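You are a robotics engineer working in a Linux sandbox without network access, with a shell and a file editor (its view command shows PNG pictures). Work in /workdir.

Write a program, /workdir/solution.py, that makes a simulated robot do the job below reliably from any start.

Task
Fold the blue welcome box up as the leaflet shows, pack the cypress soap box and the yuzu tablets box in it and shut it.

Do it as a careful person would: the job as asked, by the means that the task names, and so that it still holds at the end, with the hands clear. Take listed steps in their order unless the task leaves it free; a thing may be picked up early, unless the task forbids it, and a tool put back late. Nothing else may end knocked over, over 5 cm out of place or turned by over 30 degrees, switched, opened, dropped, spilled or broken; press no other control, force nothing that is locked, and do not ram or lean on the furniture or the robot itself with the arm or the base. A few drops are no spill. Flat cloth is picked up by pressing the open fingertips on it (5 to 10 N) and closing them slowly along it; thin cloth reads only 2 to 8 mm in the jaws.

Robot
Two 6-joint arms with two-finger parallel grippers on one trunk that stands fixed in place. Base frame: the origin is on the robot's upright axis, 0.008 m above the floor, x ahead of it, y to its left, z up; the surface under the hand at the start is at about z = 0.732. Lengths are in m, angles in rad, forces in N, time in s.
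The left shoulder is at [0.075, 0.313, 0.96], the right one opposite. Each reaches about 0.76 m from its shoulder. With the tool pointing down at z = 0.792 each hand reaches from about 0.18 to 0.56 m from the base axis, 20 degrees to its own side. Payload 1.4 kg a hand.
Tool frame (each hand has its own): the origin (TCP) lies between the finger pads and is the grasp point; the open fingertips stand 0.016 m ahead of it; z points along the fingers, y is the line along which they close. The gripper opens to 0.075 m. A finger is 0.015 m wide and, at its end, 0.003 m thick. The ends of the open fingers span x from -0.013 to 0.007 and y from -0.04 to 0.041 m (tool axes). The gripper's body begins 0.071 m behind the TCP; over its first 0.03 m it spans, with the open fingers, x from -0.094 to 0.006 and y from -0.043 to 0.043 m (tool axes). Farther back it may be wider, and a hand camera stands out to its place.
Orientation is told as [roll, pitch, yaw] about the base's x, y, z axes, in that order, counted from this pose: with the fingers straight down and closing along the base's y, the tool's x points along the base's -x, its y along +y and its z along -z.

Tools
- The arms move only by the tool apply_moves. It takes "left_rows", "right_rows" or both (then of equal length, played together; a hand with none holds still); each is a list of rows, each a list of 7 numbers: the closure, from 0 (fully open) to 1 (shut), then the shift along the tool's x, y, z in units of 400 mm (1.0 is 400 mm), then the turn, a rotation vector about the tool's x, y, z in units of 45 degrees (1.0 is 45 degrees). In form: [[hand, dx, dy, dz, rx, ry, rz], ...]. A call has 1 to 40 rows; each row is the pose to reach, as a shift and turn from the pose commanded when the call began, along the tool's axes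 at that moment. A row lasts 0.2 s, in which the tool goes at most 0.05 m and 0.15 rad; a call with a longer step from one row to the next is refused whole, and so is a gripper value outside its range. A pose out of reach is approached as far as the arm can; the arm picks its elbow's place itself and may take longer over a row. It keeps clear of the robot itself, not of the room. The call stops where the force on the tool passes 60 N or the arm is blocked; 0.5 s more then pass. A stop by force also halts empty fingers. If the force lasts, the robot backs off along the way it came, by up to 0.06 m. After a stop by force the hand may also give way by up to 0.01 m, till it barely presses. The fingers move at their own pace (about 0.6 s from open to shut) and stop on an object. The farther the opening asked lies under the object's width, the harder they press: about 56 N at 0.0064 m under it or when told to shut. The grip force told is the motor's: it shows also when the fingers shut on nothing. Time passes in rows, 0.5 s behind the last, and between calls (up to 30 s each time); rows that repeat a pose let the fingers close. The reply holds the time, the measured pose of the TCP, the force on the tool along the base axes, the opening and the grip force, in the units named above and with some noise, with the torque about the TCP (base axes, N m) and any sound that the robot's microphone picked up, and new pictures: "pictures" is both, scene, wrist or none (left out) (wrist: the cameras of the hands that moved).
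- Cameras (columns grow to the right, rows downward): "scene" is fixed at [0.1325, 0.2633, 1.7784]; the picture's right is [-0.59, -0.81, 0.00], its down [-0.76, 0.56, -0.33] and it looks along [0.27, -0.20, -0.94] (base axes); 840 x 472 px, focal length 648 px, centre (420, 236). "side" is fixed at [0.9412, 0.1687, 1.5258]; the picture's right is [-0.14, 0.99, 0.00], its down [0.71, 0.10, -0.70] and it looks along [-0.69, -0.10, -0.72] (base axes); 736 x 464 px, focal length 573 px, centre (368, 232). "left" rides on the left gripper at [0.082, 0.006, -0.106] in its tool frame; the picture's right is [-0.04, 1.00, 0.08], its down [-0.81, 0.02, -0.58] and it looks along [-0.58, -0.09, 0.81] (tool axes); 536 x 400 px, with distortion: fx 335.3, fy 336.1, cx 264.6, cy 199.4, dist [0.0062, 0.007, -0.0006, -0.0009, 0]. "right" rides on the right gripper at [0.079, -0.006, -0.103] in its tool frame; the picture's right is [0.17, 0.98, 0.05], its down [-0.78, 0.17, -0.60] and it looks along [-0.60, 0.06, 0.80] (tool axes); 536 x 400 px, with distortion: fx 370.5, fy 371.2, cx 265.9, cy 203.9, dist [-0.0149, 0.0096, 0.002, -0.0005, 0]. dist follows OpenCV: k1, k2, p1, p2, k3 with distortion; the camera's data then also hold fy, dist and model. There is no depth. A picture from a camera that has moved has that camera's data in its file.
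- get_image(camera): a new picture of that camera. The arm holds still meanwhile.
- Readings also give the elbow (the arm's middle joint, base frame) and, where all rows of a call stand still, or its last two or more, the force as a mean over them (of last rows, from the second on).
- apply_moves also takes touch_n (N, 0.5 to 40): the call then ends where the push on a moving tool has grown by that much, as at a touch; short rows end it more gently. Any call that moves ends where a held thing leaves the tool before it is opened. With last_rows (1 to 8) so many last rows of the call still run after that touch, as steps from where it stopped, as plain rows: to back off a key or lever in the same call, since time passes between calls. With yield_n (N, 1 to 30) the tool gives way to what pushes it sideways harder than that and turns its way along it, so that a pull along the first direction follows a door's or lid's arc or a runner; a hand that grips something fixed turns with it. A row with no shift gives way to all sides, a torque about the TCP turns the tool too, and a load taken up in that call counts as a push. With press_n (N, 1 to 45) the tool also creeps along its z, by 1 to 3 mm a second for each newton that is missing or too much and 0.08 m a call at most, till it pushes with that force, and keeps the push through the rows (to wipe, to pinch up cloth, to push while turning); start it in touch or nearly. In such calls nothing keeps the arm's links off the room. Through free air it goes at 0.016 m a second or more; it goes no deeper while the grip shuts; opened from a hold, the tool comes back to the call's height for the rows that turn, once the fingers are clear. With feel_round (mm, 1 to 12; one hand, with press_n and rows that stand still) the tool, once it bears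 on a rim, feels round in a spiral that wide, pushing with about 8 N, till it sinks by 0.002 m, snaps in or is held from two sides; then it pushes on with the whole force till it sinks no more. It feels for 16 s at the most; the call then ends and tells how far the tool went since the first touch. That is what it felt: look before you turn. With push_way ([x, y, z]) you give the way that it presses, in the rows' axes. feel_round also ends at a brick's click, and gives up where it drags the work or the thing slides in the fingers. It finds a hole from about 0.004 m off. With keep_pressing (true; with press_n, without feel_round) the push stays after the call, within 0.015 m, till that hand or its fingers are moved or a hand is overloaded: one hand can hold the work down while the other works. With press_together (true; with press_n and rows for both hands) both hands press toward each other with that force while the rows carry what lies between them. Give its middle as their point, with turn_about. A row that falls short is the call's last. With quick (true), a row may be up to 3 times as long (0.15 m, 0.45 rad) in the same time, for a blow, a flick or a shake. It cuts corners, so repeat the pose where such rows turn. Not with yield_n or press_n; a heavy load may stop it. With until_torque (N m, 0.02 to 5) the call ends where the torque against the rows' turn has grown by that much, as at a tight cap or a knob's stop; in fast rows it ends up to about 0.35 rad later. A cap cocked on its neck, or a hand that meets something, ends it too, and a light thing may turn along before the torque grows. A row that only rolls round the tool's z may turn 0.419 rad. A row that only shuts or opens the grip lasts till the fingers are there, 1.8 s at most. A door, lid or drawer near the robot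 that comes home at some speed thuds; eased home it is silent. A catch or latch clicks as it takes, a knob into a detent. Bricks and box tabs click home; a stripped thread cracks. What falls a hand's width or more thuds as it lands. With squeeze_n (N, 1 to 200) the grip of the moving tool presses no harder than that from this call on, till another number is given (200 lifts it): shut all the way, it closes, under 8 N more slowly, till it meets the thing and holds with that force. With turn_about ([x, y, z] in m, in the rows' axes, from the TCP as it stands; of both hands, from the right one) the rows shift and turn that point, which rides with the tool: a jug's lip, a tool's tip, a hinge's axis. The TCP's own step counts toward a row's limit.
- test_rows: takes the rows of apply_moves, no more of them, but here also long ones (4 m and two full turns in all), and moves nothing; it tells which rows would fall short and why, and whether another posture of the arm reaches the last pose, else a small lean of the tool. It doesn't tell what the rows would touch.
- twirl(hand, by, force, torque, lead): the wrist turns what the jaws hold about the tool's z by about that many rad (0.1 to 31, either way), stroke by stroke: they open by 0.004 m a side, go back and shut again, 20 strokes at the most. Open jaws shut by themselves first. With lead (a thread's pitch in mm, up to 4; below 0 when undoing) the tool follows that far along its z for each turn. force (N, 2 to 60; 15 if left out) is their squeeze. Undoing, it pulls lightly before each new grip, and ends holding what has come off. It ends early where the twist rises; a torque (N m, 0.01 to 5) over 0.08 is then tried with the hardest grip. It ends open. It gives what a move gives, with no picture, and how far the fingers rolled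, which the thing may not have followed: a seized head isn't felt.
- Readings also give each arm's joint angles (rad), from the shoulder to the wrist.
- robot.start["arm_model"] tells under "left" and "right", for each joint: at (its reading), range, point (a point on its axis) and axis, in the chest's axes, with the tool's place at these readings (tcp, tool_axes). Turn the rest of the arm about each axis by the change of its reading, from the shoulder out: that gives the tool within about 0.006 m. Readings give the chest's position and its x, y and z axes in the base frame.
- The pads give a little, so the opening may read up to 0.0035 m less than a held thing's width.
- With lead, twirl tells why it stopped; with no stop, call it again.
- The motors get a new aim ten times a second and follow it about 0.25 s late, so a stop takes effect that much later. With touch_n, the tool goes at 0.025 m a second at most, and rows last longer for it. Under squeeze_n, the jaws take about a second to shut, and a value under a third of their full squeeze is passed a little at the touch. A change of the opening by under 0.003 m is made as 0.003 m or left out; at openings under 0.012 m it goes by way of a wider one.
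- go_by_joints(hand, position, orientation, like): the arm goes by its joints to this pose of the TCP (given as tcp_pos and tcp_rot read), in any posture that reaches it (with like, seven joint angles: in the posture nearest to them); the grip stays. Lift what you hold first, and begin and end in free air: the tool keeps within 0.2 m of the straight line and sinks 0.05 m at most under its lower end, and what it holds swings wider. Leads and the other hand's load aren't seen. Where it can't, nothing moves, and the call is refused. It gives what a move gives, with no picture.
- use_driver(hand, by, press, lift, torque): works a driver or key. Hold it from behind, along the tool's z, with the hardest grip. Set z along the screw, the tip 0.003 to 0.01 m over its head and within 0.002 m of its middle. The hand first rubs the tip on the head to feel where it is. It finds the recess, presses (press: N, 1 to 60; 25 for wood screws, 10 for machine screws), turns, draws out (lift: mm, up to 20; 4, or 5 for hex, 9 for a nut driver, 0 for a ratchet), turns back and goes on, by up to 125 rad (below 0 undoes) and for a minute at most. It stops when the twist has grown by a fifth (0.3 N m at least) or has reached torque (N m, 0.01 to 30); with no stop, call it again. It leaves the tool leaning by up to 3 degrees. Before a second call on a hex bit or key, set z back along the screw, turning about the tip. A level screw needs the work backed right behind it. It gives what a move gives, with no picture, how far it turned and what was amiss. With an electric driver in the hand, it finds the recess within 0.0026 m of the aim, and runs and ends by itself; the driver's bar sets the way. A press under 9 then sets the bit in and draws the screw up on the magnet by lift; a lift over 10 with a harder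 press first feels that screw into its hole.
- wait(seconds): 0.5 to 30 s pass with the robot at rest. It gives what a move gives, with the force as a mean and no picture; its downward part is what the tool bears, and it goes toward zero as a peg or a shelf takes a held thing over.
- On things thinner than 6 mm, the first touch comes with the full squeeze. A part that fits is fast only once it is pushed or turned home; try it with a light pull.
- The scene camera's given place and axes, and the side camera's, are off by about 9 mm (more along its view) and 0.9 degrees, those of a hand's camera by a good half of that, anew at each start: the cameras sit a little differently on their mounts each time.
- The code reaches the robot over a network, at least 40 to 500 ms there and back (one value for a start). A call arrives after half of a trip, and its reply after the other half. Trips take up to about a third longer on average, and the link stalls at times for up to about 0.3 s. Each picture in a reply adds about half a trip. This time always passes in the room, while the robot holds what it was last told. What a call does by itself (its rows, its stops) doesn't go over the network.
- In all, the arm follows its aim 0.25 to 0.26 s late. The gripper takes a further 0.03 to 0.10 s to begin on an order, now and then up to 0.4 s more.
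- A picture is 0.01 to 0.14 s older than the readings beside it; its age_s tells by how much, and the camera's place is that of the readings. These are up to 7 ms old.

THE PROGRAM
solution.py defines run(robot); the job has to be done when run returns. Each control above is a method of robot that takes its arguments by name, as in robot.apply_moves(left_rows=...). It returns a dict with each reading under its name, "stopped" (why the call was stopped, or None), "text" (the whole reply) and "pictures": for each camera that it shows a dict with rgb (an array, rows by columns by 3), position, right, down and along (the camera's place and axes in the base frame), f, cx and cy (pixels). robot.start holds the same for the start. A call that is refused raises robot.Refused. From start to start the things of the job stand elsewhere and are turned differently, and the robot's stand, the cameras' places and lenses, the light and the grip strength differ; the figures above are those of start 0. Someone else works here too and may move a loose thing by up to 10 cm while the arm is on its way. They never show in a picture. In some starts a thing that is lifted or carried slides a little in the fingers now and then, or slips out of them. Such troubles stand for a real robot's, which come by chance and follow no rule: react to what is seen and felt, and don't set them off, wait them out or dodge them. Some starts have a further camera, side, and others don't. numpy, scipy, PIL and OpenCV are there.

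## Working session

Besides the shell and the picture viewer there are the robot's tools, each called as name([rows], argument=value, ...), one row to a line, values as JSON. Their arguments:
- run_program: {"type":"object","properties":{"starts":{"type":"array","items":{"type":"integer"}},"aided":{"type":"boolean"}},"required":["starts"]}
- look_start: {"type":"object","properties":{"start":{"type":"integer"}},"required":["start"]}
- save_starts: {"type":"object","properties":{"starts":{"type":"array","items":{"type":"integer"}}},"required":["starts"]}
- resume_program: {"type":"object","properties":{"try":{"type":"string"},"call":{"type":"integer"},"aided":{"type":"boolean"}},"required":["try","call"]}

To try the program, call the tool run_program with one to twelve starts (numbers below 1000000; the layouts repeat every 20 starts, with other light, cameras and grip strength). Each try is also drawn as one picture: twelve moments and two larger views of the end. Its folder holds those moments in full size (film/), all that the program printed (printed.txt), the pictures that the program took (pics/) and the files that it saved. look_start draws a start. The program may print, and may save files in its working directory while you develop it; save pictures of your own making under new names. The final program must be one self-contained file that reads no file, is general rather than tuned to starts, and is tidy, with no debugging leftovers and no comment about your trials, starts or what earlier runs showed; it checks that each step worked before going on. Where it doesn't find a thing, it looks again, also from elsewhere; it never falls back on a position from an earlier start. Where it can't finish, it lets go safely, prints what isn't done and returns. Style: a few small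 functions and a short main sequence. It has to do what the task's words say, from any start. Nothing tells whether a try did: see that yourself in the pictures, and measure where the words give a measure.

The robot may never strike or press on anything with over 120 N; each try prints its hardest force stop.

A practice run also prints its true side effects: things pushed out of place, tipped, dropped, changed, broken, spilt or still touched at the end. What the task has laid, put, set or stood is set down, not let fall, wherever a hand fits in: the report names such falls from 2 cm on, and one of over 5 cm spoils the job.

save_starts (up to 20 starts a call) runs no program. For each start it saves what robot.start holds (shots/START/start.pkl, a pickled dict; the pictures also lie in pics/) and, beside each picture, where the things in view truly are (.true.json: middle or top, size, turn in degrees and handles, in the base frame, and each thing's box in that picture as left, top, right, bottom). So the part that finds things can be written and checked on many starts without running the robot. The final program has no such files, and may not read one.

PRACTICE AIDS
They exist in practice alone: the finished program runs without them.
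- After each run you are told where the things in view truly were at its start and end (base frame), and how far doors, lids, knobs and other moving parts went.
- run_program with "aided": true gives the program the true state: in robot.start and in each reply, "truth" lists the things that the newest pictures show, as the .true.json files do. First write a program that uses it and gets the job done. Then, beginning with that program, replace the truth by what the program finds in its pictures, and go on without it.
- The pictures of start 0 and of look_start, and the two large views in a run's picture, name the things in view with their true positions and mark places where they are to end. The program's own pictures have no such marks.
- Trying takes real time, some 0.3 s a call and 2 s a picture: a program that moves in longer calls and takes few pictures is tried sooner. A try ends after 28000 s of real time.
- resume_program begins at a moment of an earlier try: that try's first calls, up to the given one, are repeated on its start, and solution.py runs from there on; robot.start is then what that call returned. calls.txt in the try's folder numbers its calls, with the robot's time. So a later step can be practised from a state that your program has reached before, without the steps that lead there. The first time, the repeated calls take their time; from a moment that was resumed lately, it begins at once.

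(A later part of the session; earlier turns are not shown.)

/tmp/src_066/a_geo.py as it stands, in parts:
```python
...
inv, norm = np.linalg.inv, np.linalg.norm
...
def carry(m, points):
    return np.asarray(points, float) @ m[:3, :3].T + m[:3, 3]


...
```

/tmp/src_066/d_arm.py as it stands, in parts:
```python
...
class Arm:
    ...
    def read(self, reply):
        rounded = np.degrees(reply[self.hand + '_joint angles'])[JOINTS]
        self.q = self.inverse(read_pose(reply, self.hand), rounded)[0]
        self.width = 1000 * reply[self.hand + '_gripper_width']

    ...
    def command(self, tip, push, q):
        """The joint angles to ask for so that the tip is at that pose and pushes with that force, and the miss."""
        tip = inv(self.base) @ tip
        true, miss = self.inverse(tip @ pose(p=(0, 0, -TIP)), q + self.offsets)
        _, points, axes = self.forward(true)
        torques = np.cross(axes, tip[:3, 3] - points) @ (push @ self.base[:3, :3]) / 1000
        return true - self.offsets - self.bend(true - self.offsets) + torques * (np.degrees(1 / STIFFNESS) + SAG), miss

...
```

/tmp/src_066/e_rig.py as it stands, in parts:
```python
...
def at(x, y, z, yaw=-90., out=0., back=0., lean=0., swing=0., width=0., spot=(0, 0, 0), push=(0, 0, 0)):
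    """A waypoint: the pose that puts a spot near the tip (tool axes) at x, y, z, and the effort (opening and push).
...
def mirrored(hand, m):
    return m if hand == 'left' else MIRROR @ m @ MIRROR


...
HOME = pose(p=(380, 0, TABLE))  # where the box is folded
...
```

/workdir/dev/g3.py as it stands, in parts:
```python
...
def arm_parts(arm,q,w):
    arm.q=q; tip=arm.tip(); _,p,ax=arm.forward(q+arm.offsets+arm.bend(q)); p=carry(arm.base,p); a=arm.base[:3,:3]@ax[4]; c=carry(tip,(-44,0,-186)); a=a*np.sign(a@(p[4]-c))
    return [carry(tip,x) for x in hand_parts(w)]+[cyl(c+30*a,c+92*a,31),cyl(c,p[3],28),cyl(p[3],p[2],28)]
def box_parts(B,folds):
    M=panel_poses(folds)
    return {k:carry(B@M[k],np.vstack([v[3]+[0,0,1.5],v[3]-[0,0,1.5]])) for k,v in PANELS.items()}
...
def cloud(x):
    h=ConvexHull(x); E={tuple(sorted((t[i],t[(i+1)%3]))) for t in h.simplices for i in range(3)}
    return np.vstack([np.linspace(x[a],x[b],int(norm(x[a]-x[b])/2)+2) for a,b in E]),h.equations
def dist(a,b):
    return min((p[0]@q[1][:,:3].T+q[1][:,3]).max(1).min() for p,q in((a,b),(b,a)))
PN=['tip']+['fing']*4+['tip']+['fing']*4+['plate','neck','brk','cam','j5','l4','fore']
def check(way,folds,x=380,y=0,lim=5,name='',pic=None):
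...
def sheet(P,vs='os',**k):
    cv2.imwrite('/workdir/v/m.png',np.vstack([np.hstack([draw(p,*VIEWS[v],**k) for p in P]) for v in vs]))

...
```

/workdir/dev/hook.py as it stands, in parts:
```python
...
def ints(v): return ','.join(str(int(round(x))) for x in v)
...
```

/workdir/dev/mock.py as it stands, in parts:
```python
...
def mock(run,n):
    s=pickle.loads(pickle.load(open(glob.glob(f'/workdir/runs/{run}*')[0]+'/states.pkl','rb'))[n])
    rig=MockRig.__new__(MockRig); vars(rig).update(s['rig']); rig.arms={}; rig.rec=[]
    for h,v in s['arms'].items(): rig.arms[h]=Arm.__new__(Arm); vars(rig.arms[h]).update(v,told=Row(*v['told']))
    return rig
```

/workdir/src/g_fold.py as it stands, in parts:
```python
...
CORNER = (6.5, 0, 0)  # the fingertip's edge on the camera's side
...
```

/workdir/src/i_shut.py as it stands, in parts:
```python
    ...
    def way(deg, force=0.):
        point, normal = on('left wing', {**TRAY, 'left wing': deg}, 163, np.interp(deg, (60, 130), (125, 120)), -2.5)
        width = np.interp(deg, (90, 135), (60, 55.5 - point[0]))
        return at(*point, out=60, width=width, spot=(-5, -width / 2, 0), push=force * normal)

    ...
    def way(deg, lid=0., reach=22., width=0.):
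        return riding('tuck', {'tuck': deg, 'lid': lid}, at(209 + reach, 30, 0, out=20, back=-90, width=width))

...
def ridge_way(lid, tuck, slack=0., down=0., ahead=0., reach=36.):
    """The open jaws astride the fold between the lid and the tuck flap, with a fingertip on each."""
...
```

```bash
cd /workdir && for s in 21 24 25 27 28 29 35 36 37 38 39; do echo "== $s"; awk '/close_lid right/{f=1} f' runs/071_start$s/trace.txt | grep -E "close_lid\+1[0-9]|follow|free_front" | cut -d' ' -f3- | sed 's/ r / /' | cut -c1-90 | head -14; done
```

```text
== 21
close_lid+11 || 63,18,201 e0,-1,2
close_lid+12 back=91 lid=11 tuck=95|| 24,21,150 e-7,2,0
follow+4 lid=19 tuck=100|| 11,20,140 e-9,1,-4
follow+4 lid=22 tuck=103|| 8,20,135 e-2,2,-1
follow+4 tuck=110|| 2,20,127 e1,1,1 w40
free_front+2 lid=24|| l -52,47,44 e2,-1,0 w3
free_front+3 tuck=112|| l -108,227,176 e-3,2,1
follow+4 lid=30 tuck=116|| -6,20,116 e0,1,3
follow+4 lid=42 tuck=122|box 6,4,-2| -7,16,104 e3,-3,4
follow+4 lid=53 tuck=121|box 7,4,-1| -14,15,93 e2,-4,2
follow+4 lid=62 tuck=119|box 8,4,-1| -18,15,82 e1,-4,0
follow+4 lid=67|box 8,4,-1| -20,15,76 e1,-4,0
close_lid+16 tuck=104|box 3,4,-2| -38,16,82 e5,-2,2
close_lid+17 lid=88 tuck=92|box 3,4,-2| -42,17,64 e4,-2,-1
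== 24
close_lid+11 || 62,17,201 e-2,-2,2
close_lid+12 lid=11 tuck=95|| 23,22,150 e-8,3,0
follow+4 back=91 lid=19 tuck=101|| 10,22,139 e-10,3,-5
follow+4 lid=23 tuck=103|| 6,22,133 e-4,3,-2
follow+4 lid=27 tuck=106|| -3,21,125 e-4,2,-2
free_front+2 || l -53,48,45 e2,0,1 w3
free_front+3 lid=25 tuck=109|| l -105,225,175 e0,0,0
follow+4 lid=33 tuck=116|| -8,21,114 e-1,2,1
follow+4 lid=40 tuck=124|| -10,21,104 e0,2,3
follow+4 lid=50|| -17,20,93 e-1,1,3
follow+4 lid=58|box 1,3,0| -20,20,84 e-1,1,1
follow+4 lid=64 tuck=123|box 2,3,0| -22,19,76 e-1,0,0
close_lid+16 tuck=105|box 2,3,0| -34,18,82 e8,-1,2
close_lid+17 lid=86 tuck=93|box 2,3,0| -41,18,64 e5,-1,-1
== 25
close_lid+11 || 62,19,200 e-1,0,1
close_lid+12 lid=10 tuck=99|| 23,22,149 e-8,3,-1
follow+4 front=90 back=91 lid=18 tuck=106|| 11,22,138 e-8,3,-6
follow+4 lid=24|| 4,22,131 e-6,3,-4
follow+4 tuck=114|| 0,21,123 e-1,2,-3 w40
free_front+2 lid=27 tuck=110|| l -53,47,44 e1,-1,0 w3
free_front+3 lid=24 tuck=116|box -4,2,-1| l -106,224,175 e-1,-1,0
follow+4 lid=34 tuck=120|box -4,2,-1| -11,21,111 e-4,2,-2
follow+4 lid=44 tuck=126|box 1,5,-1| -11,19,101 e0,0,1
follow+4 lid=53|box 5,5,-1| -13,18,91 e2,-1,0
follow+4 lid=60|box 5,5,-2| -17,17,82 e2,-2,0
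follow+4 lid=64|box 5,5,-2| -19,17,77 e2,-2,1
close_lid+16 tuck=105|box 6,5,-2| -32,17,84 e10,-2,4
close_lid+17 lid=88 tuck=91|box 5,4,-2| -39,18,62 e7,0,-3
== 27
close_lid+11 || 63,18,200 e0,0,0
close_lid+12 lid=10 tuck=85|| 34,23,158 e2,4,8
follow+4 back=91 lid=18 tuck=100|| 15,24,143 e-4,5,0
follow+4 lid=21 tuck=106|| 5,22,131 e-5,4,-4
follow+4 lid=26 tuck=111|| 0,23,125 e-1,4,-2 w40
free_front+2 tuck=108|| l -51,48,45 e1,0,1 w3
free_front+3 lid=24 tuck=110|| l -107,225,177 e-2,0,2
follow+4 lid=35 tuck=114|| -8,22,114 e-1,3,1
follow+4 lid=46 tuck=121|| -14,21,100 e-3,3,0
follow+4 lid=56|box 3,2,-1| -18,20,90 e-2,1,-1
follow+4 lid=63|box 4,2,-1| -21,20,81 e-2,1,-2
follow+4 lid=68|box 4,2,-1| -23,20,75 e-2,1,-1
close_lid+16 tuck=104|box 4,2,-1| -35,19,81 e7,0,1
close_lid+17 lid=89 tuck=91|box 4,2,-1| -39,20,62 e6,1,-3
== 28
close_lid+11 || 64,18,202 e0,-1,3
close_lid+12 back=91 lid=10 tuck=98|| 24,21,149 e-7,2,-1
follow+4 lid=18 tuck=103|| 12,22,139 e-8,3,-4
follow+4 lid=23|| 4,22,131 e-6,3,-4
follow+4 tuck=108|| 0,21,126 e-1,2,0
free_front+2 lid=24|| l -53,47,44 e1,-1,0 w3
free_front+3 || l -106,225,174 e-1,0,-1
follow+4 lid=35 tuck=111|| -10,21,115 e-3,2,2
follow+4 lid=47 tuck=116|box 8,4,-1| -11,17,102 e0,-2,2
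follow+4 lid=56|box 9,6,-1| -15,17,91 e0,-2,0
follow+4 lid=63|box 10,5,-1| -19,16,82 e0,-3,0
follow+4 lid=68|box 10,5,-1| -21,16,76 e0,-3,0
close_lid+16 tuck=103|box 6,4,-2| -38,16,82 e4,-3,2
close_lid+17 lid=89 tuck=91|box 5,3,-2| -43,18,62 e3,-1,-3
== 29
close_lid+11 || 64,18,202 e0,-1,2
close_lid+12 back=90 lid=10 tuck=95|| 26,23,151 e-5,4,1
follow+4 lid=18 tuck=101|| 13,23,140 e-7,4,-3
follow+4 lid=22|| 7,23,135 e-3,4,-1
follow+4 lid=25 tuck=109|| -1,22,124 e-2,3,-3
free_front+2 || l -54,46,45 e1,0,1 w3
free_front+3 tuck=111|| l -106,225,175 e-1,0,0
follow+4 lid=31 tuck=119|| -6,22,113 e1,3,0
follow+4 lid=41 tuck=124|| -11,23,102 e-1,4,2
follow+4 lid=51|| -18,22,91 e-2,3,0
follow+4 lid=58|| -20,23,82 e-1,4,0
follow+4 lid=64|| -22,23,76 e-1,4,0
close_lid+16 lid=61 tuck=105|| -34,19,84 e9,0,3
close_lid+17 lid=89 tuck=90|| -40,21,61 e6,2,-4
== 35
close_lid+11 || 62,20,201 e-1,1,2
close_lid+12 back=91 lid=10 tuck=97|| 24,24,149 e-7,5,-1
follow+4 lid=19 tuck=104|| 11,24,137 e-9,5,-6
follow+4 lid=22|| 5,24,131 e-5,5,-4
follow+4 lid=25 tuck=106|| -1,23,126 e-2,5,-1
free_front+2 || l -54,46,44 e2,-1,0 w3
free_front+3 tuck=108|| l -105,225,175 e0,0,0
follow+4 lid=33 tuck=114|| -8,23,113 e-2,4,0
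! follow+4 stopped in row 2 (right hand): the held thing left the tool; the commanded pose
follow+4 lid=39 tuck=122|box 0,3,0| -10,22,108 e1,3,8
follow+4 lid=42|box 3,4,0| l -105,225,175 e0,0,0 -11,19,104 e0,0,4
follow+4 lid=57 tuck=117|box 7,6,0| -17,18,88 e-1,-1,-3
follow+4 lid=63|box 7,6,-1| -20,18,81 e-1,-1,-2
follow+4 lid=68|box 7,6,-1| -22,18,74 e-1,-1,-2
== 36
close_lid+11 || 62,18,200 e-1,-1,0
close_lid+12 lid=11 tuck=92|| 28,22,154 e-3,3,4
follow+4 back=91 lid=20 tuck=103|| 12,22,140 e-8,3,-3
follow+4 tuck=107|| 5,22,131 e-5,3,-4
follow+4 lid=25|| 0,22,127 e-1,3,0
free_front+2 || l -52,47,44 e2,0,0 w3
free_front+3 tuck=110|| l -104,226,175 e1,1,0
follow+4 lid=35 tuck=113|| -9,21,114 e-3,2,1
follow+4 lid=46 tuck=118|box 6,4,-2| -11,19,103 e0,0,3
follow+4 lid=57 tuck=116|box 8,5,-2| -16,17,90 e0,-2,-1
follow+4 lid=63|box 8,5,-2| -19,16,82 e0,-3,0
follow+4 lid=67|box 8,5,-2| -21,16,77 e0,-3,1
close_lid+16 tuck=104|box 6,5,-2| -37,17,82 e6,-2,2
close_lid+17 lid=89 tuck=91|box 6,4,-2| -42,18,62 e4,-1,-2
== 37
close_lid+11 |box 4,3,2| 65,20,202 e1,1,2
close_lid+12 lid=11 tuck=93|box 4,3,2| 27,24,150 e-4,5,0
follow+4 back=91 lid=20 tuck=99|box 4,3,2| 13,23,139 e-7,4,-5
follow+4 lid=22 tuck=102|box 4,3,2| 9,23,133 e-1,4,-2
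follow+4 lid=25 tuck=105|box 4,3,2| 3,23,128 e2,4,1
free_front+2 |box 4,3,2| l -49,48,45 e6,0,1 w3
free_front+3 |box 3,5,2| l -106,227,174 e-1,2,-1
! follow+4 stopped in row 2 (right hand): the held thing left the tool; the commanded pose
follow+4 lid=38 tuck=101|box 12,11,2| -4,17,117 e3,-2,3
follow+4 lid=41 tuck=98|box 13,11,2| l -105,225,175 e0,0,0 -7,17,113 e0,-2,0
! follow+4 stopped in row 2 (right hand): the held thing left the tool; the commanded pose
follow+4 lid=62 tuck=75|box 26,11,3| -13,18,94 e-2,-1,-6
follow+4 tuck=73|box 25,9,3| l -105,226,175 e0,1,0 -15,20,92 e-4,1,-8
follow+4 lid=68|box 24,8,3| -21,21,83 e-5,2,-8
== 38
close_lid+11 || 63,17,203 e0,-2,4
close_lid+12 back=91 lid=13 tuck=96|| 23,23,150 e-8,4,-1
follow+4 lid=21 tuck=103|| 11,23,139 e-9,4,-4
follow+4 lid=23 tuck=105|| 3,22,130 e-7,4,-5
follow+4 tuck=111|| 1,22,125 e0,3,-2
free_front+2 || l -51,48,44 e3,-1,0 w3
free_front+3 || l -106,225,175 e-1,0,0
follow+4 lid=34 tuck=116|| -8,22,114 e-2,3,1
follow+4 lid=45 tuck=123|box 2,3,0| -12,21,102 e-1,2,2
follow+4 lid=54|box 3,4,0| -16,20,91 e0,1,0
follow+4 lid=62|box 5,4,0| -19,19,82 e1,0,0
follow+4 lid=67|box 5,4,0| -20,19,76 e0,0,0
close_lid+16 tuck=104|box 3,4,-1| -37,18,81 e5,-1,1
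close_lid+17 lid=90 tuck=89|box 3,4,-1| -40,19,61 e6,0,-3
== 39
close_lid+11 || 64,18,200 e1,0,1
close_lid+12 lid=12 tuck=95|| 24,22,150 e-7,3,0
follow+4 back=91 lid=21 tuck=103|| 11,22,138 e-9,3,-5
follow+4 lid=24 tuck=106|| 3,22,129 e-6,4,-6
follow+4 lid=26 tuck=110|| 0,22,123 e-1,3,-3
free_front+2 || l -51,47,46 e2,-1,2 w3
free_front+3 || l -105,225,174 e0,0,-1
follow+4 lid=35 tuck=114|| -7,21,114 e0,2,1
follow+4 lid=46 tuck=118|box 8,3,0| -7,19,102 e4,0,2
follow+4 lid=54|box 9,3,0| -13,18,91 e3,-1,0
follow+4 lid=62|box 9,3,0| -18,18,82 e2,-1,0
follow+4 lid=67 tuck=117|box 9,3,0| -19,18,75 e1,-1,-1
close_lid+16 tuck=104|box 6,2,0| -36,18,82 e7,-1,2
close_lid+17 lid=88 tuck=91|box 6,2,0| -41,18,63 e5,-1,-2
```

```bash
cd /workdir; cat dev/hook.py | head -90 | cut -c1-260
```

```text
# ================================================================ DEV HOOK
import pickle, time, glob, sys, os, traceback
np.set_printoptions(precision=1, suppress=True, linewidth=200)
TN = {'front': 'front wall', 'back': 'back wall', 'lid': 'lid', 'tuck': 'tuck flap'}
for _h in HANDS:
    TN.update({f'{_h} {a}': f'{_h} {b}' for a, b in (('front ear', 'front ear'), ('back ear', 'back ear'), ('outer', 'outer wall'), ('top', 'wall top'), ('inner', 'inner wall'), ('wing', 'lid wing'))})
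SL = "slide"
KNOWN = ('time', 'left_', 'right_', 'left joints', 'right joints', 'chest', 'taken', 'stops so far')
def ints(v): return ','.join(str(int(round(x))) for x in v)
def short(k): return ''.join(w[0] for w in k.split()) if ' ' in k else k
def xyw(m): return np.r_[m[:2, 3], to_vec(m[:3, :3])[2]]
class D:
    log, truth, n, W, rig, shown, lines, states, t0 = [], {}, 0, None, None, {}, [], {}, time.time()
def say(s, level=0):
    D.lines.append((level, D.n, s))
    with open('trace.txt', 'a') as f: f.write(f"{level} {D.n} {s}\n")
def where():
    f = sys._getframe(); o = []
    while f:
        if f.f_code.co_name not in ('where', 'note', 'call', 'play', 'go', 'view', 'run', 'attempt', 'dev_attempt', 'dev_play', 'dev_look', '<listcomp>', '<genexpr>', '<dictcomp>', 'carry_to'):
            return f'{f.f_code.co_name}+{f.f_lineno - f.f_code.co_firstlineno}'
        f = f.f_back
def tfolds(): return {'floor': D.truth.get('blue welcome box', {}).get('tilt', 0), **{k: D.truth.get('blue welcome box ' + v, {}).get('now', 0.) for k, v in TN.items()}}
def tpose(name, deg=0):
    t = D.truth.get(name)
    if t is None: return None
    m = pose(rz(t['yaw'] + deg), (*1000 * np.array(t['centre'][:2]), TABLE))
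    return m if D.W is None else D.W @ m
def tbox(): return tpose('blue welcome box', 90)
class Proxy:
    def __init__(self, robot): self._r, self.start, self.Refused = robot, robot.start, robot.Refused; self.note(robot.start)
    def note(self, reply):
        for t in reply.get('truth') or []: D.truth[t['name']] = t
        for l in reply['text'].split('\n'):
            if not l.startswith(KNOWN): say(f"! {where()} {l.replace('out of reach, approached as far as the arm can', '')[:140]}", int('left the tool' in l))
    def __getattr__(self, k):
        def call(**a):
            if k == 'apply_moves' and any(where().startswith(p) for p in PICS): a['pictures'] = 'both'
            r = getattr(self._r, k)(**a); D.n += 1; self.note(r); D.reply = r
            return r
        return call
def record(rig, kind, **k):
    D.log.append(dict(kind=kind, n=D.n, tag=where(), frame=rig.frame, place=rig.place, folds=dict(rig.folds), tbox=tbox(), tfolds=tfolds(), items={n: (tpose(n), D.truth[n]) for n in D.truth if n.endswith(('soap box', 'tablets box'))},
                      qs={h: a.q for h, a in rig.arms.items()}, ws={h: a.width for h, a in rig.arms.items()}, **k))
_play, _view, _look, _attempt, _spot, _find, _fb = Rig.play, Rig.view, Rig.look, attempt, spot_items, find_items, find_blank
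def dev_play(rig, rows, options):
    last = rows[:40][-1]
    try: return _play(rig, rows, options)
    finally:
        record(rig, 'move')
        for c, p in (D.reply.get('pictures') or {}).items():
            if c != 'side': record(rig, 'pic', cam=c, pic=p, camera=rig.scene if c == 'scene' else rig.arms[c].camera(p))
        f = tfolds(); ch = {k: v for k, v in f.items() if abs(v - D.shown.get(k, 0)) > 1.5}; D.shown.update(ch)
        e = ' '.join(f"{h[0]} {ints(rig.own(h, a.tip())[:2, 3])},{rig.own(h, a.tip())[2, 3]:.{int(where().startswith(SL))}f} e{ints((rig.own(h, a.tip()) - rig.own(h, last[h].tip))[:3, 3])}" + (f" w{a.width:.0f}" if abs(a.width - last[h].effort[0]) > 2 else '')
        b = xyw(inv(rig.place) @ tbox()) if D.truth and D.W is not None else [0]
        say(f"{where()} {' '.join(f'{short(k)}={v:.0f}' for k, v in ch.items())}|{'box ' + ints(b) if max(map(abs, b)) > 2.5 else ''}| {e}" + ''.join(f' {f[k] if k in f else D.reply[k]:.1f}' for k in FINE), 1)
def dev_view(rig, camera):
    v = _view(rig, camera); record(rig, 'pic', cam=camera, pic=v.pic, camera=v.camera); D.log[-1]['tag'] = sys._getframe(1).f_code.co_name + ' ' + sys._getframe(2).f_code.co_name
    return v
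def dev_look(rig, *choices, hands=HANDS):
    before = rig.place, dict(rig.folds); t = time.time()
    try: _look(rig, *choices, hands=hands)
    finally:
        record(rig, 'look', before=before, choices=choices, hands=hands); f = tfolds(); names = {k for c in choices for d in c for k in d} - {'floor'}
        if D.truth: say(f"  look {ints(xyw(rig.place))} e{ints(xyw(inv(tbox()) @ rig.place))} " + ' '.join(f'{short(k)}{f[k]:.0f}{v - f[k]:+.0f}' for k, v in rig.folds.items() if k in names or abs(v - f[k]) > (4 if ' ' not in k else 15) or abs(f[k] - D.lastf.g
        else: say(f"  look {ints(xyw(rig.place))} " + ' '.join(f'{short(k)}{v:.0f}' for k, v in rig.folds.items() if k in names))
        D.lastf = f
D.lastf = {}
def snapshot(rig):
    D.states[D.n] = pickle.dumps(dict(time=D.reply.get('time'), step=D.step, W=D.W, truth=D.truth, rig={k: v for k, v in vars(rig).items() if k not in ('robot', 'arms')}, arms={h: dict(vars(a), told=tuple(a.told)) for h, a in rig.arms.items()}))
def dev_attempt(rig, action, *args):
    if action.__name__ == STOP: raise SystemExit
    snapshot(rig); say(f"{action.__name__} {' '.join(str(a) for a in args if isinstance(a, (str, int)))}")
    def act(*a):
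        try: action(*a)
        except Trouble as e: say(f'TROUBLE {e}'); raise
    o = _attempt(rig, act, *args)
    if ONCE: raise SystemExit
    if action.__name__ in ('put_in', 'set_aside', 'close_lid') and D.truth:
        say('  ' + ' '.join(f"{n[0]} {ints(xyw(inv(tbox()) @ tpose(n)))} z{1000 * (t['foot_top_z'][0] - D.truth['blue welcome box']['foot_top_z'][0]):.0f} t{t['tilt']}" for n, t in D.truth.items() if n.endswith(('soap box', 'tablets box'))))
    return o
def item_text(i):
    T = [tpose(n) for n in D.truth if n.endswith(('soap box', 'tablets box'))]
    e = min((xyw(inv(t) @ i.place) for t in T), key=lambda e: norm(e[:2])) if T else None
    return f"{i.score:.2f}@{ints(i.place[:2, 3])}" + (f" e{ints([*e[:2], (e[2] + 90) % 180 - 90])}" if e is not None and norm(e[:2]) < 40 else '')
def spot_items(rig, count):
    o = _spot(rig, count); say('  spot ' + ' | '.join(map(item_text, o))); return o
def find_items(view, centre, reach, *a):
```

```bash
cd /workdir && cat src/d_arm.py; cat dev/mock.py; cat dev/g3.py | cut -c1-240
```

```text
# ---------------------------------------------------------------- the arms

TIP = 16.3
OPEN = 75.
MIRROR = np.diag([1., -1., 1., 1.])
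JOINTS = [0, 1, 3, 4, 5, 6]
MASSES = np.array([.1, 1.47, .98, .47, .4, .65])  # kg, of the link behind each joint
SAG = np.array([0, .05, .05, .35, .1, 0])  # degrees per N m that the joints' readings miss
PLAY = np.array([0, 0, 0, .12, .1, 0])
STIFFNESS = np.array([80, 80, 80, 30, 15, 15])  # N m per rad
ERRORS = np.array([2] * 6 + [15] * 3 + [1] * 3 + [3, 3, 6] + [.5] * 3)  # of the joints, the base and the camera's mount
Row = namedtuple('Row', 'q tool tip effort')


class Trouble(Exception):
    """A step has gone wrong."""


class Arm:
    """An arm's kinematics, its calibration and what it was last told."""

    def __init__(self, start, hand):
        model, chest = start['arm_model'][hand], np.array(start['chest position'])
        self.zero, self.range = (np.degrees(model[k])[JOINTS] for k in ('at', 'range'))
        self.range[2, 0] = 24  # the elbow is kept short of its dead point
        self.points = 1000 * (np.array(model['point'])[JOINTS] + chest)
        self.axes = np.array([a / norm(a) for a in np.array(model['axis'])[JOINTS]])
        self.tool = pose(Rotation.from_matrix(np.array(model['tool_axes']).T).as_matrix(), 1000 * (model['tcp'] + chest))
        self.hand, self.offsets, self.base, self.mount = hand, np.zeros(6), np.eye(4), np.eye(4)
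        self.read(start)
        self.settle(self.width)

    def read(self, reply):
        rounded = np.degrees(reply[self.hand + '_joint angles'])[JOINTS]
        self.q = self.inverse(read_pose(reply, self.hand), rounded)[0]
        self.width = 1000 * reply[self.hand + '_gripper_width']

    def settle(self, width):
        """Takes the measured pose as the commanded one, as the robot does after a stop."""
        self.told = Row(self.q, self.forward(self.q)[0], self.tip(), np.r_[width, 0, 0, 0])

    def fall_short(self, before, miss):
        """Takes the last row back toward the one before, by the distance and the angle that the robot has refused."""
        s = min(1, np.dot(miss, (1, 2)) / (np.dot(gap(before.tool, self.told.tool), (1, 2)) + 1e-6))
        q = self.told.q * (1 - s) + before.q * s
        self.told = self.told._replace(q=q, tool=self.forward(q)[0], tip=between(self.told.tip, before.tip, s))

    def forward(self, q):
        """The tool's pose, and a point and the axis of each joint."""
        m, points, axes = np.eye(4), [], []
        for point, axis, deg in zip(self.points, self.axes, q - self.zero):
            m = m @ about(point, axis, deg)
            points.append(carry(m, point))
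            axes.append(m[:3, :3] @ axis)
        return m @ self.tool, np.array(points), np.array(axes)

    def inverse(self, goal, q):
        """The joint angles near q for a pose of the tool, and by how much they miss it."""
        for _ in range(30):
            m, points, axes = self.forward(q)
            miss = np.r_[goal[:3, 3] - m[:3, 3], 3 * to_vec(goal[:3, :3] @ m[:3, :3].T)]
            if norm(miss) < .02:
                break
            j = np.vstack([np.radians(np.cross(axes, m[:3, 3] - points)).T, 3 * axes.T])
            step = np.linalg.solve(j.T @ j + 1e-3 * np.eye(6), j.T @ miss)
            q = np.clip(q + step * min(1, 25 / np.abs(step).max()), *self.range.T)
        return q, norm(miss)

    def bend(self, q):
        """How far the joints give under the arm's own weight, beyond their readings."""
        tool, p, axes = self.forward(q)
        middles = np.array([p[1], *(p[1:4] + p[2:5]) / 2, p[5], carry(tool, (-44, 0, -85))])
        load = np.array([np.cross(MASSES[j:] @ (middles[j:] - p[j]), (0, 0, -.00981)) @ axes[j] for j in range(6)])
        return SAG * load + PLAY * np.tanh(load / .03)

    def tip(self):
        """The true pose of the point between the fingertips."""
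        return self.base @ self.forward(self.q + self.offsets + self.bend(self.q))[0] @ pose(p=(0, 0, TIP))

    def bracket(self, pic):
        """The camera's pose on the tool, as its data give it."""
        return inv(self.forward(self.q)[0]) @ camera_pose(pic)

    def camera(self, pic):
        return self.tip() @ pose(p=(0, 0, -TIP)) @ self.bracket(pic) @ self.mount

    def command(self, tip, push, q):
        """The joint angles to ask for so that the tip is at that pose and pushes with that force, and the miss."""
        tip = inv(self.base) @ tip
        true, miss = self.inverse(tip @ pose(p=(0, 0, -TIP)), q + self.offsets)
        _, points, axes = self.forward(true)
        torques = np.cross(axes, tip[:3, 3] - points) @ (push @ self.base[:3, :3]) / 1000
        return true - self.offsets - self.bend(true - self.offsets) + torques * (np.degrees(1 / STIFFNESS) + SAG), miss

    def row(self, tip, effort, q):
        q, miss = self.command(tip, effort[1:], q)
        if miss > 60:
            raise Trouble(f'a pose is out of the {self.hand} hand\'s reach')
        return Row(q, self.forward(q)[0], tip, effort)

    def encode(self, row):
        m = inv(self.told.tool) @ row.tool
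        return np.r_[np.clip(1 - row.effort[0] / OPEN, 0, 1), m[:3, 3] / 400, to_vec(m[:3, :3]) / 45].tolist()

    def room(self, tip):
        """The margin that a pose of the tip leaves to the joints' limits and to the stand's beam."""
        q, miss = self.command(tip, np.zeros(3), np.array([0., 40, 80, 50, 90, 0]))
        parts = carry(self.forward(q)[0], [(-44, 0, -78), (90, 0, -118)])
        beam = np.hypot(parts[:, 0] - 145, np.maximum(parts[:, 2] - 880, 0)) - (79, 55)
        return min(*(q - self.range[:, 0]), *(self.range[:, 1] - q), *beam) - miss

    def calibrate(self, sightings, place):
        """Fits the joints' offsets, the base and the camera's mount to pictures of the flat blank."""
        def camera(x, q, bracket):
            return nudge(x[6:12]) @ inv(place) @ self.forward(q + x[:6])[0] @ bracket @ nudge(x[12:])

        def misses(x):
            slips = [(weight, inv(seen) @ camera(x, q, bracket)) for q, bracket, seen, weight in fits]
            return np.concatenate([weight @ np.r_[m[:3, 3], to_vec(m[:3, :3])] for weight, m in slips])

        x, fits = np.zeros(18), []
        for q, bracket, pic in sightings:
            fit = fit_camera(View(pic, place @ camera(x, q, bracket)), place, (1, 4) if len(fits) > 3 else (1, 4, 12))
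            if fit:
                spread = .64 * inv(fit[1]) + np.diag([.3] * 3 + [.08] * 3) ** 2
                fits.append((q, bracket, fit[0], np.linalg.cholesky(inv(spread)).T))
                x, _ = solve(misses, ERRORS, 3 if len(fits) > 4 else 100, x)
        if len(fits) < 6 or np.median(np.abs(misses(x))) > 2:
            return None
        return x[:6], place @ nudge(x[6:12]) @ inv(place), nudge(x[12:])
# exec: mock(run, n) gives an offline rig from a saved state
import glob, pickle, sys
exec(''.join(open(f).read() for f in sorted(glob.glob('/workdir/src/*.py'))))
np.set_printoptions(precision=1, suppress=True, linewidth=200)
class MockRig(Rig):
    def play(s,rows,options):
        f=sys._getframe(2)
        for row in rows:
            for h,r in row.items():
                a=s.arms[h]; a.told=r; a.q=a.command(r.tip,np.zeros(3),r.q)[0]; a.width=max(9,r.effort[0]); s.rec.append((f'{f.f_code.co_name}+{f.f_lineno-f.f_code.co_firstlineno}',h,r))
        return []
    def look(s,*a,**k): s.frame=s.place
def mock(run,n):
    s=pickle.loads(pickle.load(open(glob.glob(f'/workdir/runs/{run}*')[0]+'/states.pkl','rb'))[n])
    rig=MockRig.__new__(MockRig); vars(rig).update(s['rig']); rig.arms={}; rig.rec=[]
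    for h,v in s['arms'].items(): rig.arms[h]=Arm.__new__(Arm); vars(rig.arms[h]).update(v,told=Row(*v['told']))
    return rig
exec(open('/workdir/dev/pre.py').read())
from scipy.spatial import ConvexHull
def boxp(x,y,z): return np.array([(a,b,c) for a in x for b in y for c in z],float)
def cyl(a,b,r):
    a,b=np.array(a,float),np.array(b,float); d=(b-a)/norm(b-a); u=np.cross(d,[.3,.5,.81]); u/=norm(u); v=np.cross(d,u)
    return np.array([e+r*(u*np.cos(t)+v*np.sin(t)) for e in(a,b) for t in np.arange(10)*np.pi/5])
def hand_parts(w):
    P=[]
    for s in(1,-1):
        sec=[(0,-5,1.7),(26,-31,6),(45,-50,14.5),(54,-62,18.5),(66,-90,23.7),(82,-90,23.7)]
        for a,b in zip(sec,sec[1:]): P.append(np.vstack([boxp((x,6.5),(s*w/2,s*(w/2+t)),(-h,)) for h,x,t in(a,b)]))
    return P+[boxp((-94,6),(-41,41),(-84,-104)),cyl((-44,0,-104),(-44,0,-215),29),boxp((-20,90),(-4,4),(-131,-139)),boxp((75,105),(-18,18),(-118,-150))]
def arm_parts(arm,q,w):
    arm.q=q; tip=arm.tip(); _,p,ax=arm.forward(q+arm.offsets+arm.bend(q)); p=carry(arm.base,p); a=arm.base[:3,:3]@ax[4]; c=carry(tip,(-44,0,-186)); a=a*np.sign(a@(p[4]-c))
    return [carry(tip,x) for x in hand_parts(w)]+[cyl(c+30*a,c+92*a,31),cyl(c,p[3],28),cyl(p[3],p[2],28)]
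def box_parts(B,folds):
    M=panel_poses(folds)
    return {k:carry(B@M[k],np.vstack([v[3]+[0,0,1.5],v[3]-[0,0,1.5]])) for k,v in PANELS.items()}
def draw(parts,az,el,size=(400,330),sc=.95,ctr=(10,0,85),text=''):
    R=(rz(az)@ry(el)); d,r,u=R[:,0],-R[:,1],R[:,2]; W,H=size
    im=np.full((H,W,3),235,np.uint8); zb=np.full((H,W),1e9)
    for pts,col in parts:
        q=np.stack([(pts-ctr)@r*sc+W/2,H/2-(pts-ctr)@u*sc,(pts-ctr)@d],1); h=ConvexHull(q)
        for tri,eq in zip(h.simplices,h.equations):
            if eq[2]>-1e-3: continue
            t=q[tri,:2]; x0,y0=np.maximum(t.min(0).astype(int),0); x1,y1=np.minimum(t.max(0).astype(int)+2,(W,H))
            if x1<=x0 or y1<=y0: continue
            m=np.zeros((y1-y0,x1-x0),np.uint8); cv2.fillConvexPoly(m,np.round((t-(x0,y0))*16).astype(np.int32),1,shift=4)
            X,Y=np.meshgrid(np.arange(x0,x1),np.arange(y0,y1)); z=np.clip(-(eq[0]*X+eq[1]*Y+eq[3])/eq[2],q[tri,2].min(),q[tri,2].max()); m=(m>0)&(z<zb[y0:y1,x0:x1])
            zb[y0:y1,x0:x1][m]=z[m]; im[y0:y1,x0:x1][m]=np.array(col)*(.62+.38*(eq[:3]@[-.4,-.6,-.69]))
    e=np.abs(cv2.Laplacian(np.minimum(zb,2000),cv2.CV_64F))>8; im[e]=im[e]*.55
    cv2.putText(im,text,(3,14),0,.45,(0,0,200),1); return im
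def scene(arms,qs,ws,B,folds,F=np.eye(4)):
    P=[(carry(inv(F),x),(120,230,150) if h=='left' else (140,170,255)) for h in HANDS for x in arm_parts(arms[h],qs[h],ws[h])]
    for k,x in box_parts(B,folds).items(): P.append((carry(inv(F),x),(255,210,120) if 'ear' in k or 'wing' in k or k=='tuck' else (255,150,90)))
    return P
VIEWS={'o':(35,30),'p':(-35,30),'f':(0,1),'s':(90,1),'t':(0,89),'l':(-90,1),'b':(150,30)}
A0=Arm(shot(9)[0],'left')
def cloud(x):
    h=ConvexHull(x); E={tuple(sorted((t[i],t[(i+1)%3]))) for t in h.simplices for i in range(3)}
    return np.vstack([np.linspace(x[a],x[b],int(norm(x[a]-x[b])/2)+2) for a,b in E]),h.equations
def dist(a,b):
    return min((p[0]@q[1][:,:3].T+q[1][:,3]).max(1).min() for p,q in((a,b),(b,a)))
PN=['tip']+['fing']*4+['tip']+['fing']*4+['plate','neck','brk','cam','j5','l4','fore']
def check(way,folds,x=380,y=0,lim=5,name='',pic=None):
    a=A0; a.base=pose(p=(-x,-y,-740)); m,e=way
    q,miss=a.command(m,np.zeros(3),np.array([0.,40,80,50,90,0])); H=arm_parts(a,q,e[0]); B=box_parts(np.eye(4),folds); C=[cloud(h) for h in H]; o=[]
    for k,b in B.items():
        cb=cloud(b); d=[dist(c,cb) if norm(h.mean(0)-b.mean(0))<230 else 99 for h,c in zip(H,C)]
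        if min(d)<lim: o.append(f'{short(k)}/{PN[np.argmin(d)]} {min(d):.0f}')
    z=[h[:,2].min() for h in H[10:]]; c=carry(m,(-44,0,-94))+(x,0,740); bd=np.hypot(c[0]-145,max(0,c[2]-880))
    print(name,' '.join(o),f'| low {PN[10+np.argmin(z)]} {min(z):.0f}' if min(z)<25 else '',f'| beam {bd:.0f}' if bd<90 else '',f'| MISS {miss:.0f} q {ints(q)}' if miss>.5 else f'| q {ints(q)}' if np.minimum(q-a.range[:,0],a.range[:,1]-q).m
    if pic is not None: pic.append([(h,(120,230,150)) for h in H]+[(b,(255,210,120) if 'ear' in k or 'wing' in k or k=='tuck' else (255,150,90)) for k,b in B.items()])
def sheet(P,vs='os',**k):
    cv2.imwrite('/workdir/v/m.png',np.vstack([np.hstack([draw(p,*VIEWS[v],**k) for p in P]) for v in vs]))

def show(run,ns,vs='os',sc=.95,ctr=(10,0,85),cols=4):
    L=load(run); arms={}; O=[]
    for h,v in L['arms'].items(): arms[h]=Arm.__new__(Arm); vars(arms[h]).update(v)
    for e in L['log']:
        if e['kind']=='move' and e['n'] in ns:
            P=scene(arms,e['qs'],e['ws'],e['tbox'],e['tfolds'],e['tbox'])
            for m,t in e['items'].values():
                s=500*np.array(t['size']); P.append((carry(inv(e['tbox'])@m,boxp((-s[0],s[0]),(-s[1],s[1]),(0,17))),(80,230,230)))
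            O+=[draw(P,*VIEWS[v],sc=sc,ctr=ctr,text=f"{e['n']} {e['tag']}") for v in vs]
    grid(O,min(cols,len(O)))
def stiff(way,x=380,y=0):
    a=A0; a.base=pose(p=(-x,-y,-740)); q,_=a.command(way[0],np.zeros(3),np.array([0.,40,80,50,90,0]))
    t,p,ax=a.forward(q); J=np.cross(ax,carry(t,(0,0,TIP))-p).T
    return inv(J@np.diag(1/STIFFNESS+np.radians(SAG))@J.T/1000)
```

```bash
cd /workdir && cat > /tmp/t.py <<'EOF'
exec(open('/workdir/dev/g3.py').read())
exec(open('/workdir/dev/mock.py').read().split('np.set_printoptions')[1].split('\n',1)[1])
rig=mock('071_start37',423); rig.frame=rig.place=HOME
F=dict(rig.folds); F.update(lid=30,tuck=115,front=90,back=90)
q0=np.array([0.,40,80,50,90,0])
def parts(h,way):
    a=rig.arms[h]; q,miss=a.command(HOME@mirrored(h,way[0]),np.zeros(3),q0)
    return [carry(inv(HOME),p) for p in arm_parts(a,q,way[1][0])],q,miss
R,_,_=parts('right',ridge_way(28,121))
P=[]
for name,w in (('grip',at(-53,48,44,out=50)),('a',at(54,0,30,yaw=0,out=55,lean=-15,spot=CORNER)),('b',at(55,0,40,out=55,back=-20)),('c',at(55,0,40,out=55,swing=-20))):
    L,q,miss=parts('left',w)
    d=min((dist(cloud(a),cloud(b)),PN[i],PN[j]) for i,a in enumerate(L) for j,b in enumerate(R))
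    print(name,ints(q),round(miss,1),d,'centres',norm(L[10].mean(0)-R[10].mean(0)).round(),'maxx',max(p[:,0].max() for p in L).round(),'minz',min(p[:,2].min() for p in L).round())
    check(w,F,lim=25,name=name)
    P.append([(h,(120,230,150)) for h in L]+[(h,(140,170,255)) for h in R]+[(b,(255,210,120) if 'ear' in k or 'wing' in k or k=='tuck' else (255,150,90)) for k,b in box_parts(np.eye(4),F).items()])
sheet(P,'ft',sc=.7,ctr=(10,40,120))
print(rig.arms['left'].range)
EOF
python3 /tmp/t.py
```

```text
grip 26,22,136,-7,43,-52 0.0 (np.float64(8.828689635327208), 'fing', 'fing') centres 147.0 maxx 39.0 minz 39.0
grip front/fing -3 lid/plate 10 tuck/plate 4 lfe/fing 6 lw/fing 2 lo/fing 7 lt/fing 3 li/fing 3   
a 19,71,58,49,30,11 0.0 (np.float64(27.25918182386522), 'fore', 'fing') centres 203.0 maxx 248.0 minz 27.0
a floor/tip 20 back/tip 1 lid/fing 7 tuck/cam 19 lbe/plate 20 lw/cam 10 lo/plate 20 lt/fing 21 li/fing 21   
b 22,52,84,30,30,-51 0.0 (np.float64(14.948802284433043), 'fore', 'fing') centres 139.0 maxx 200.0 minz 17.0
b floor/tip 22 back/fing -2 lid/fing -2 lbe/fing 19 lw/plate 3 lo/plate 20 lt/plate 19 li/plate 20 | low cam 17  
c 23,53,80,42,32,-85 0.0 (np.float64(2.524371695802998), 'fing', 'fing') centres 127.0 maxx 195.0 minz 22.0
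c floor/tip 23 back/tip -1 lid/tip -1 tuck/plate 16 lbe/fing 19 lw/plate 2 lo/fing 21 lt/fing 17 li/plate 17 | low cam 22  
[[-148.  173.]
 [ -88.  118.]
 [  24.  175.]
 [ -88.   88.]
 [   2.  178.]
 [-118.  118.]]
```

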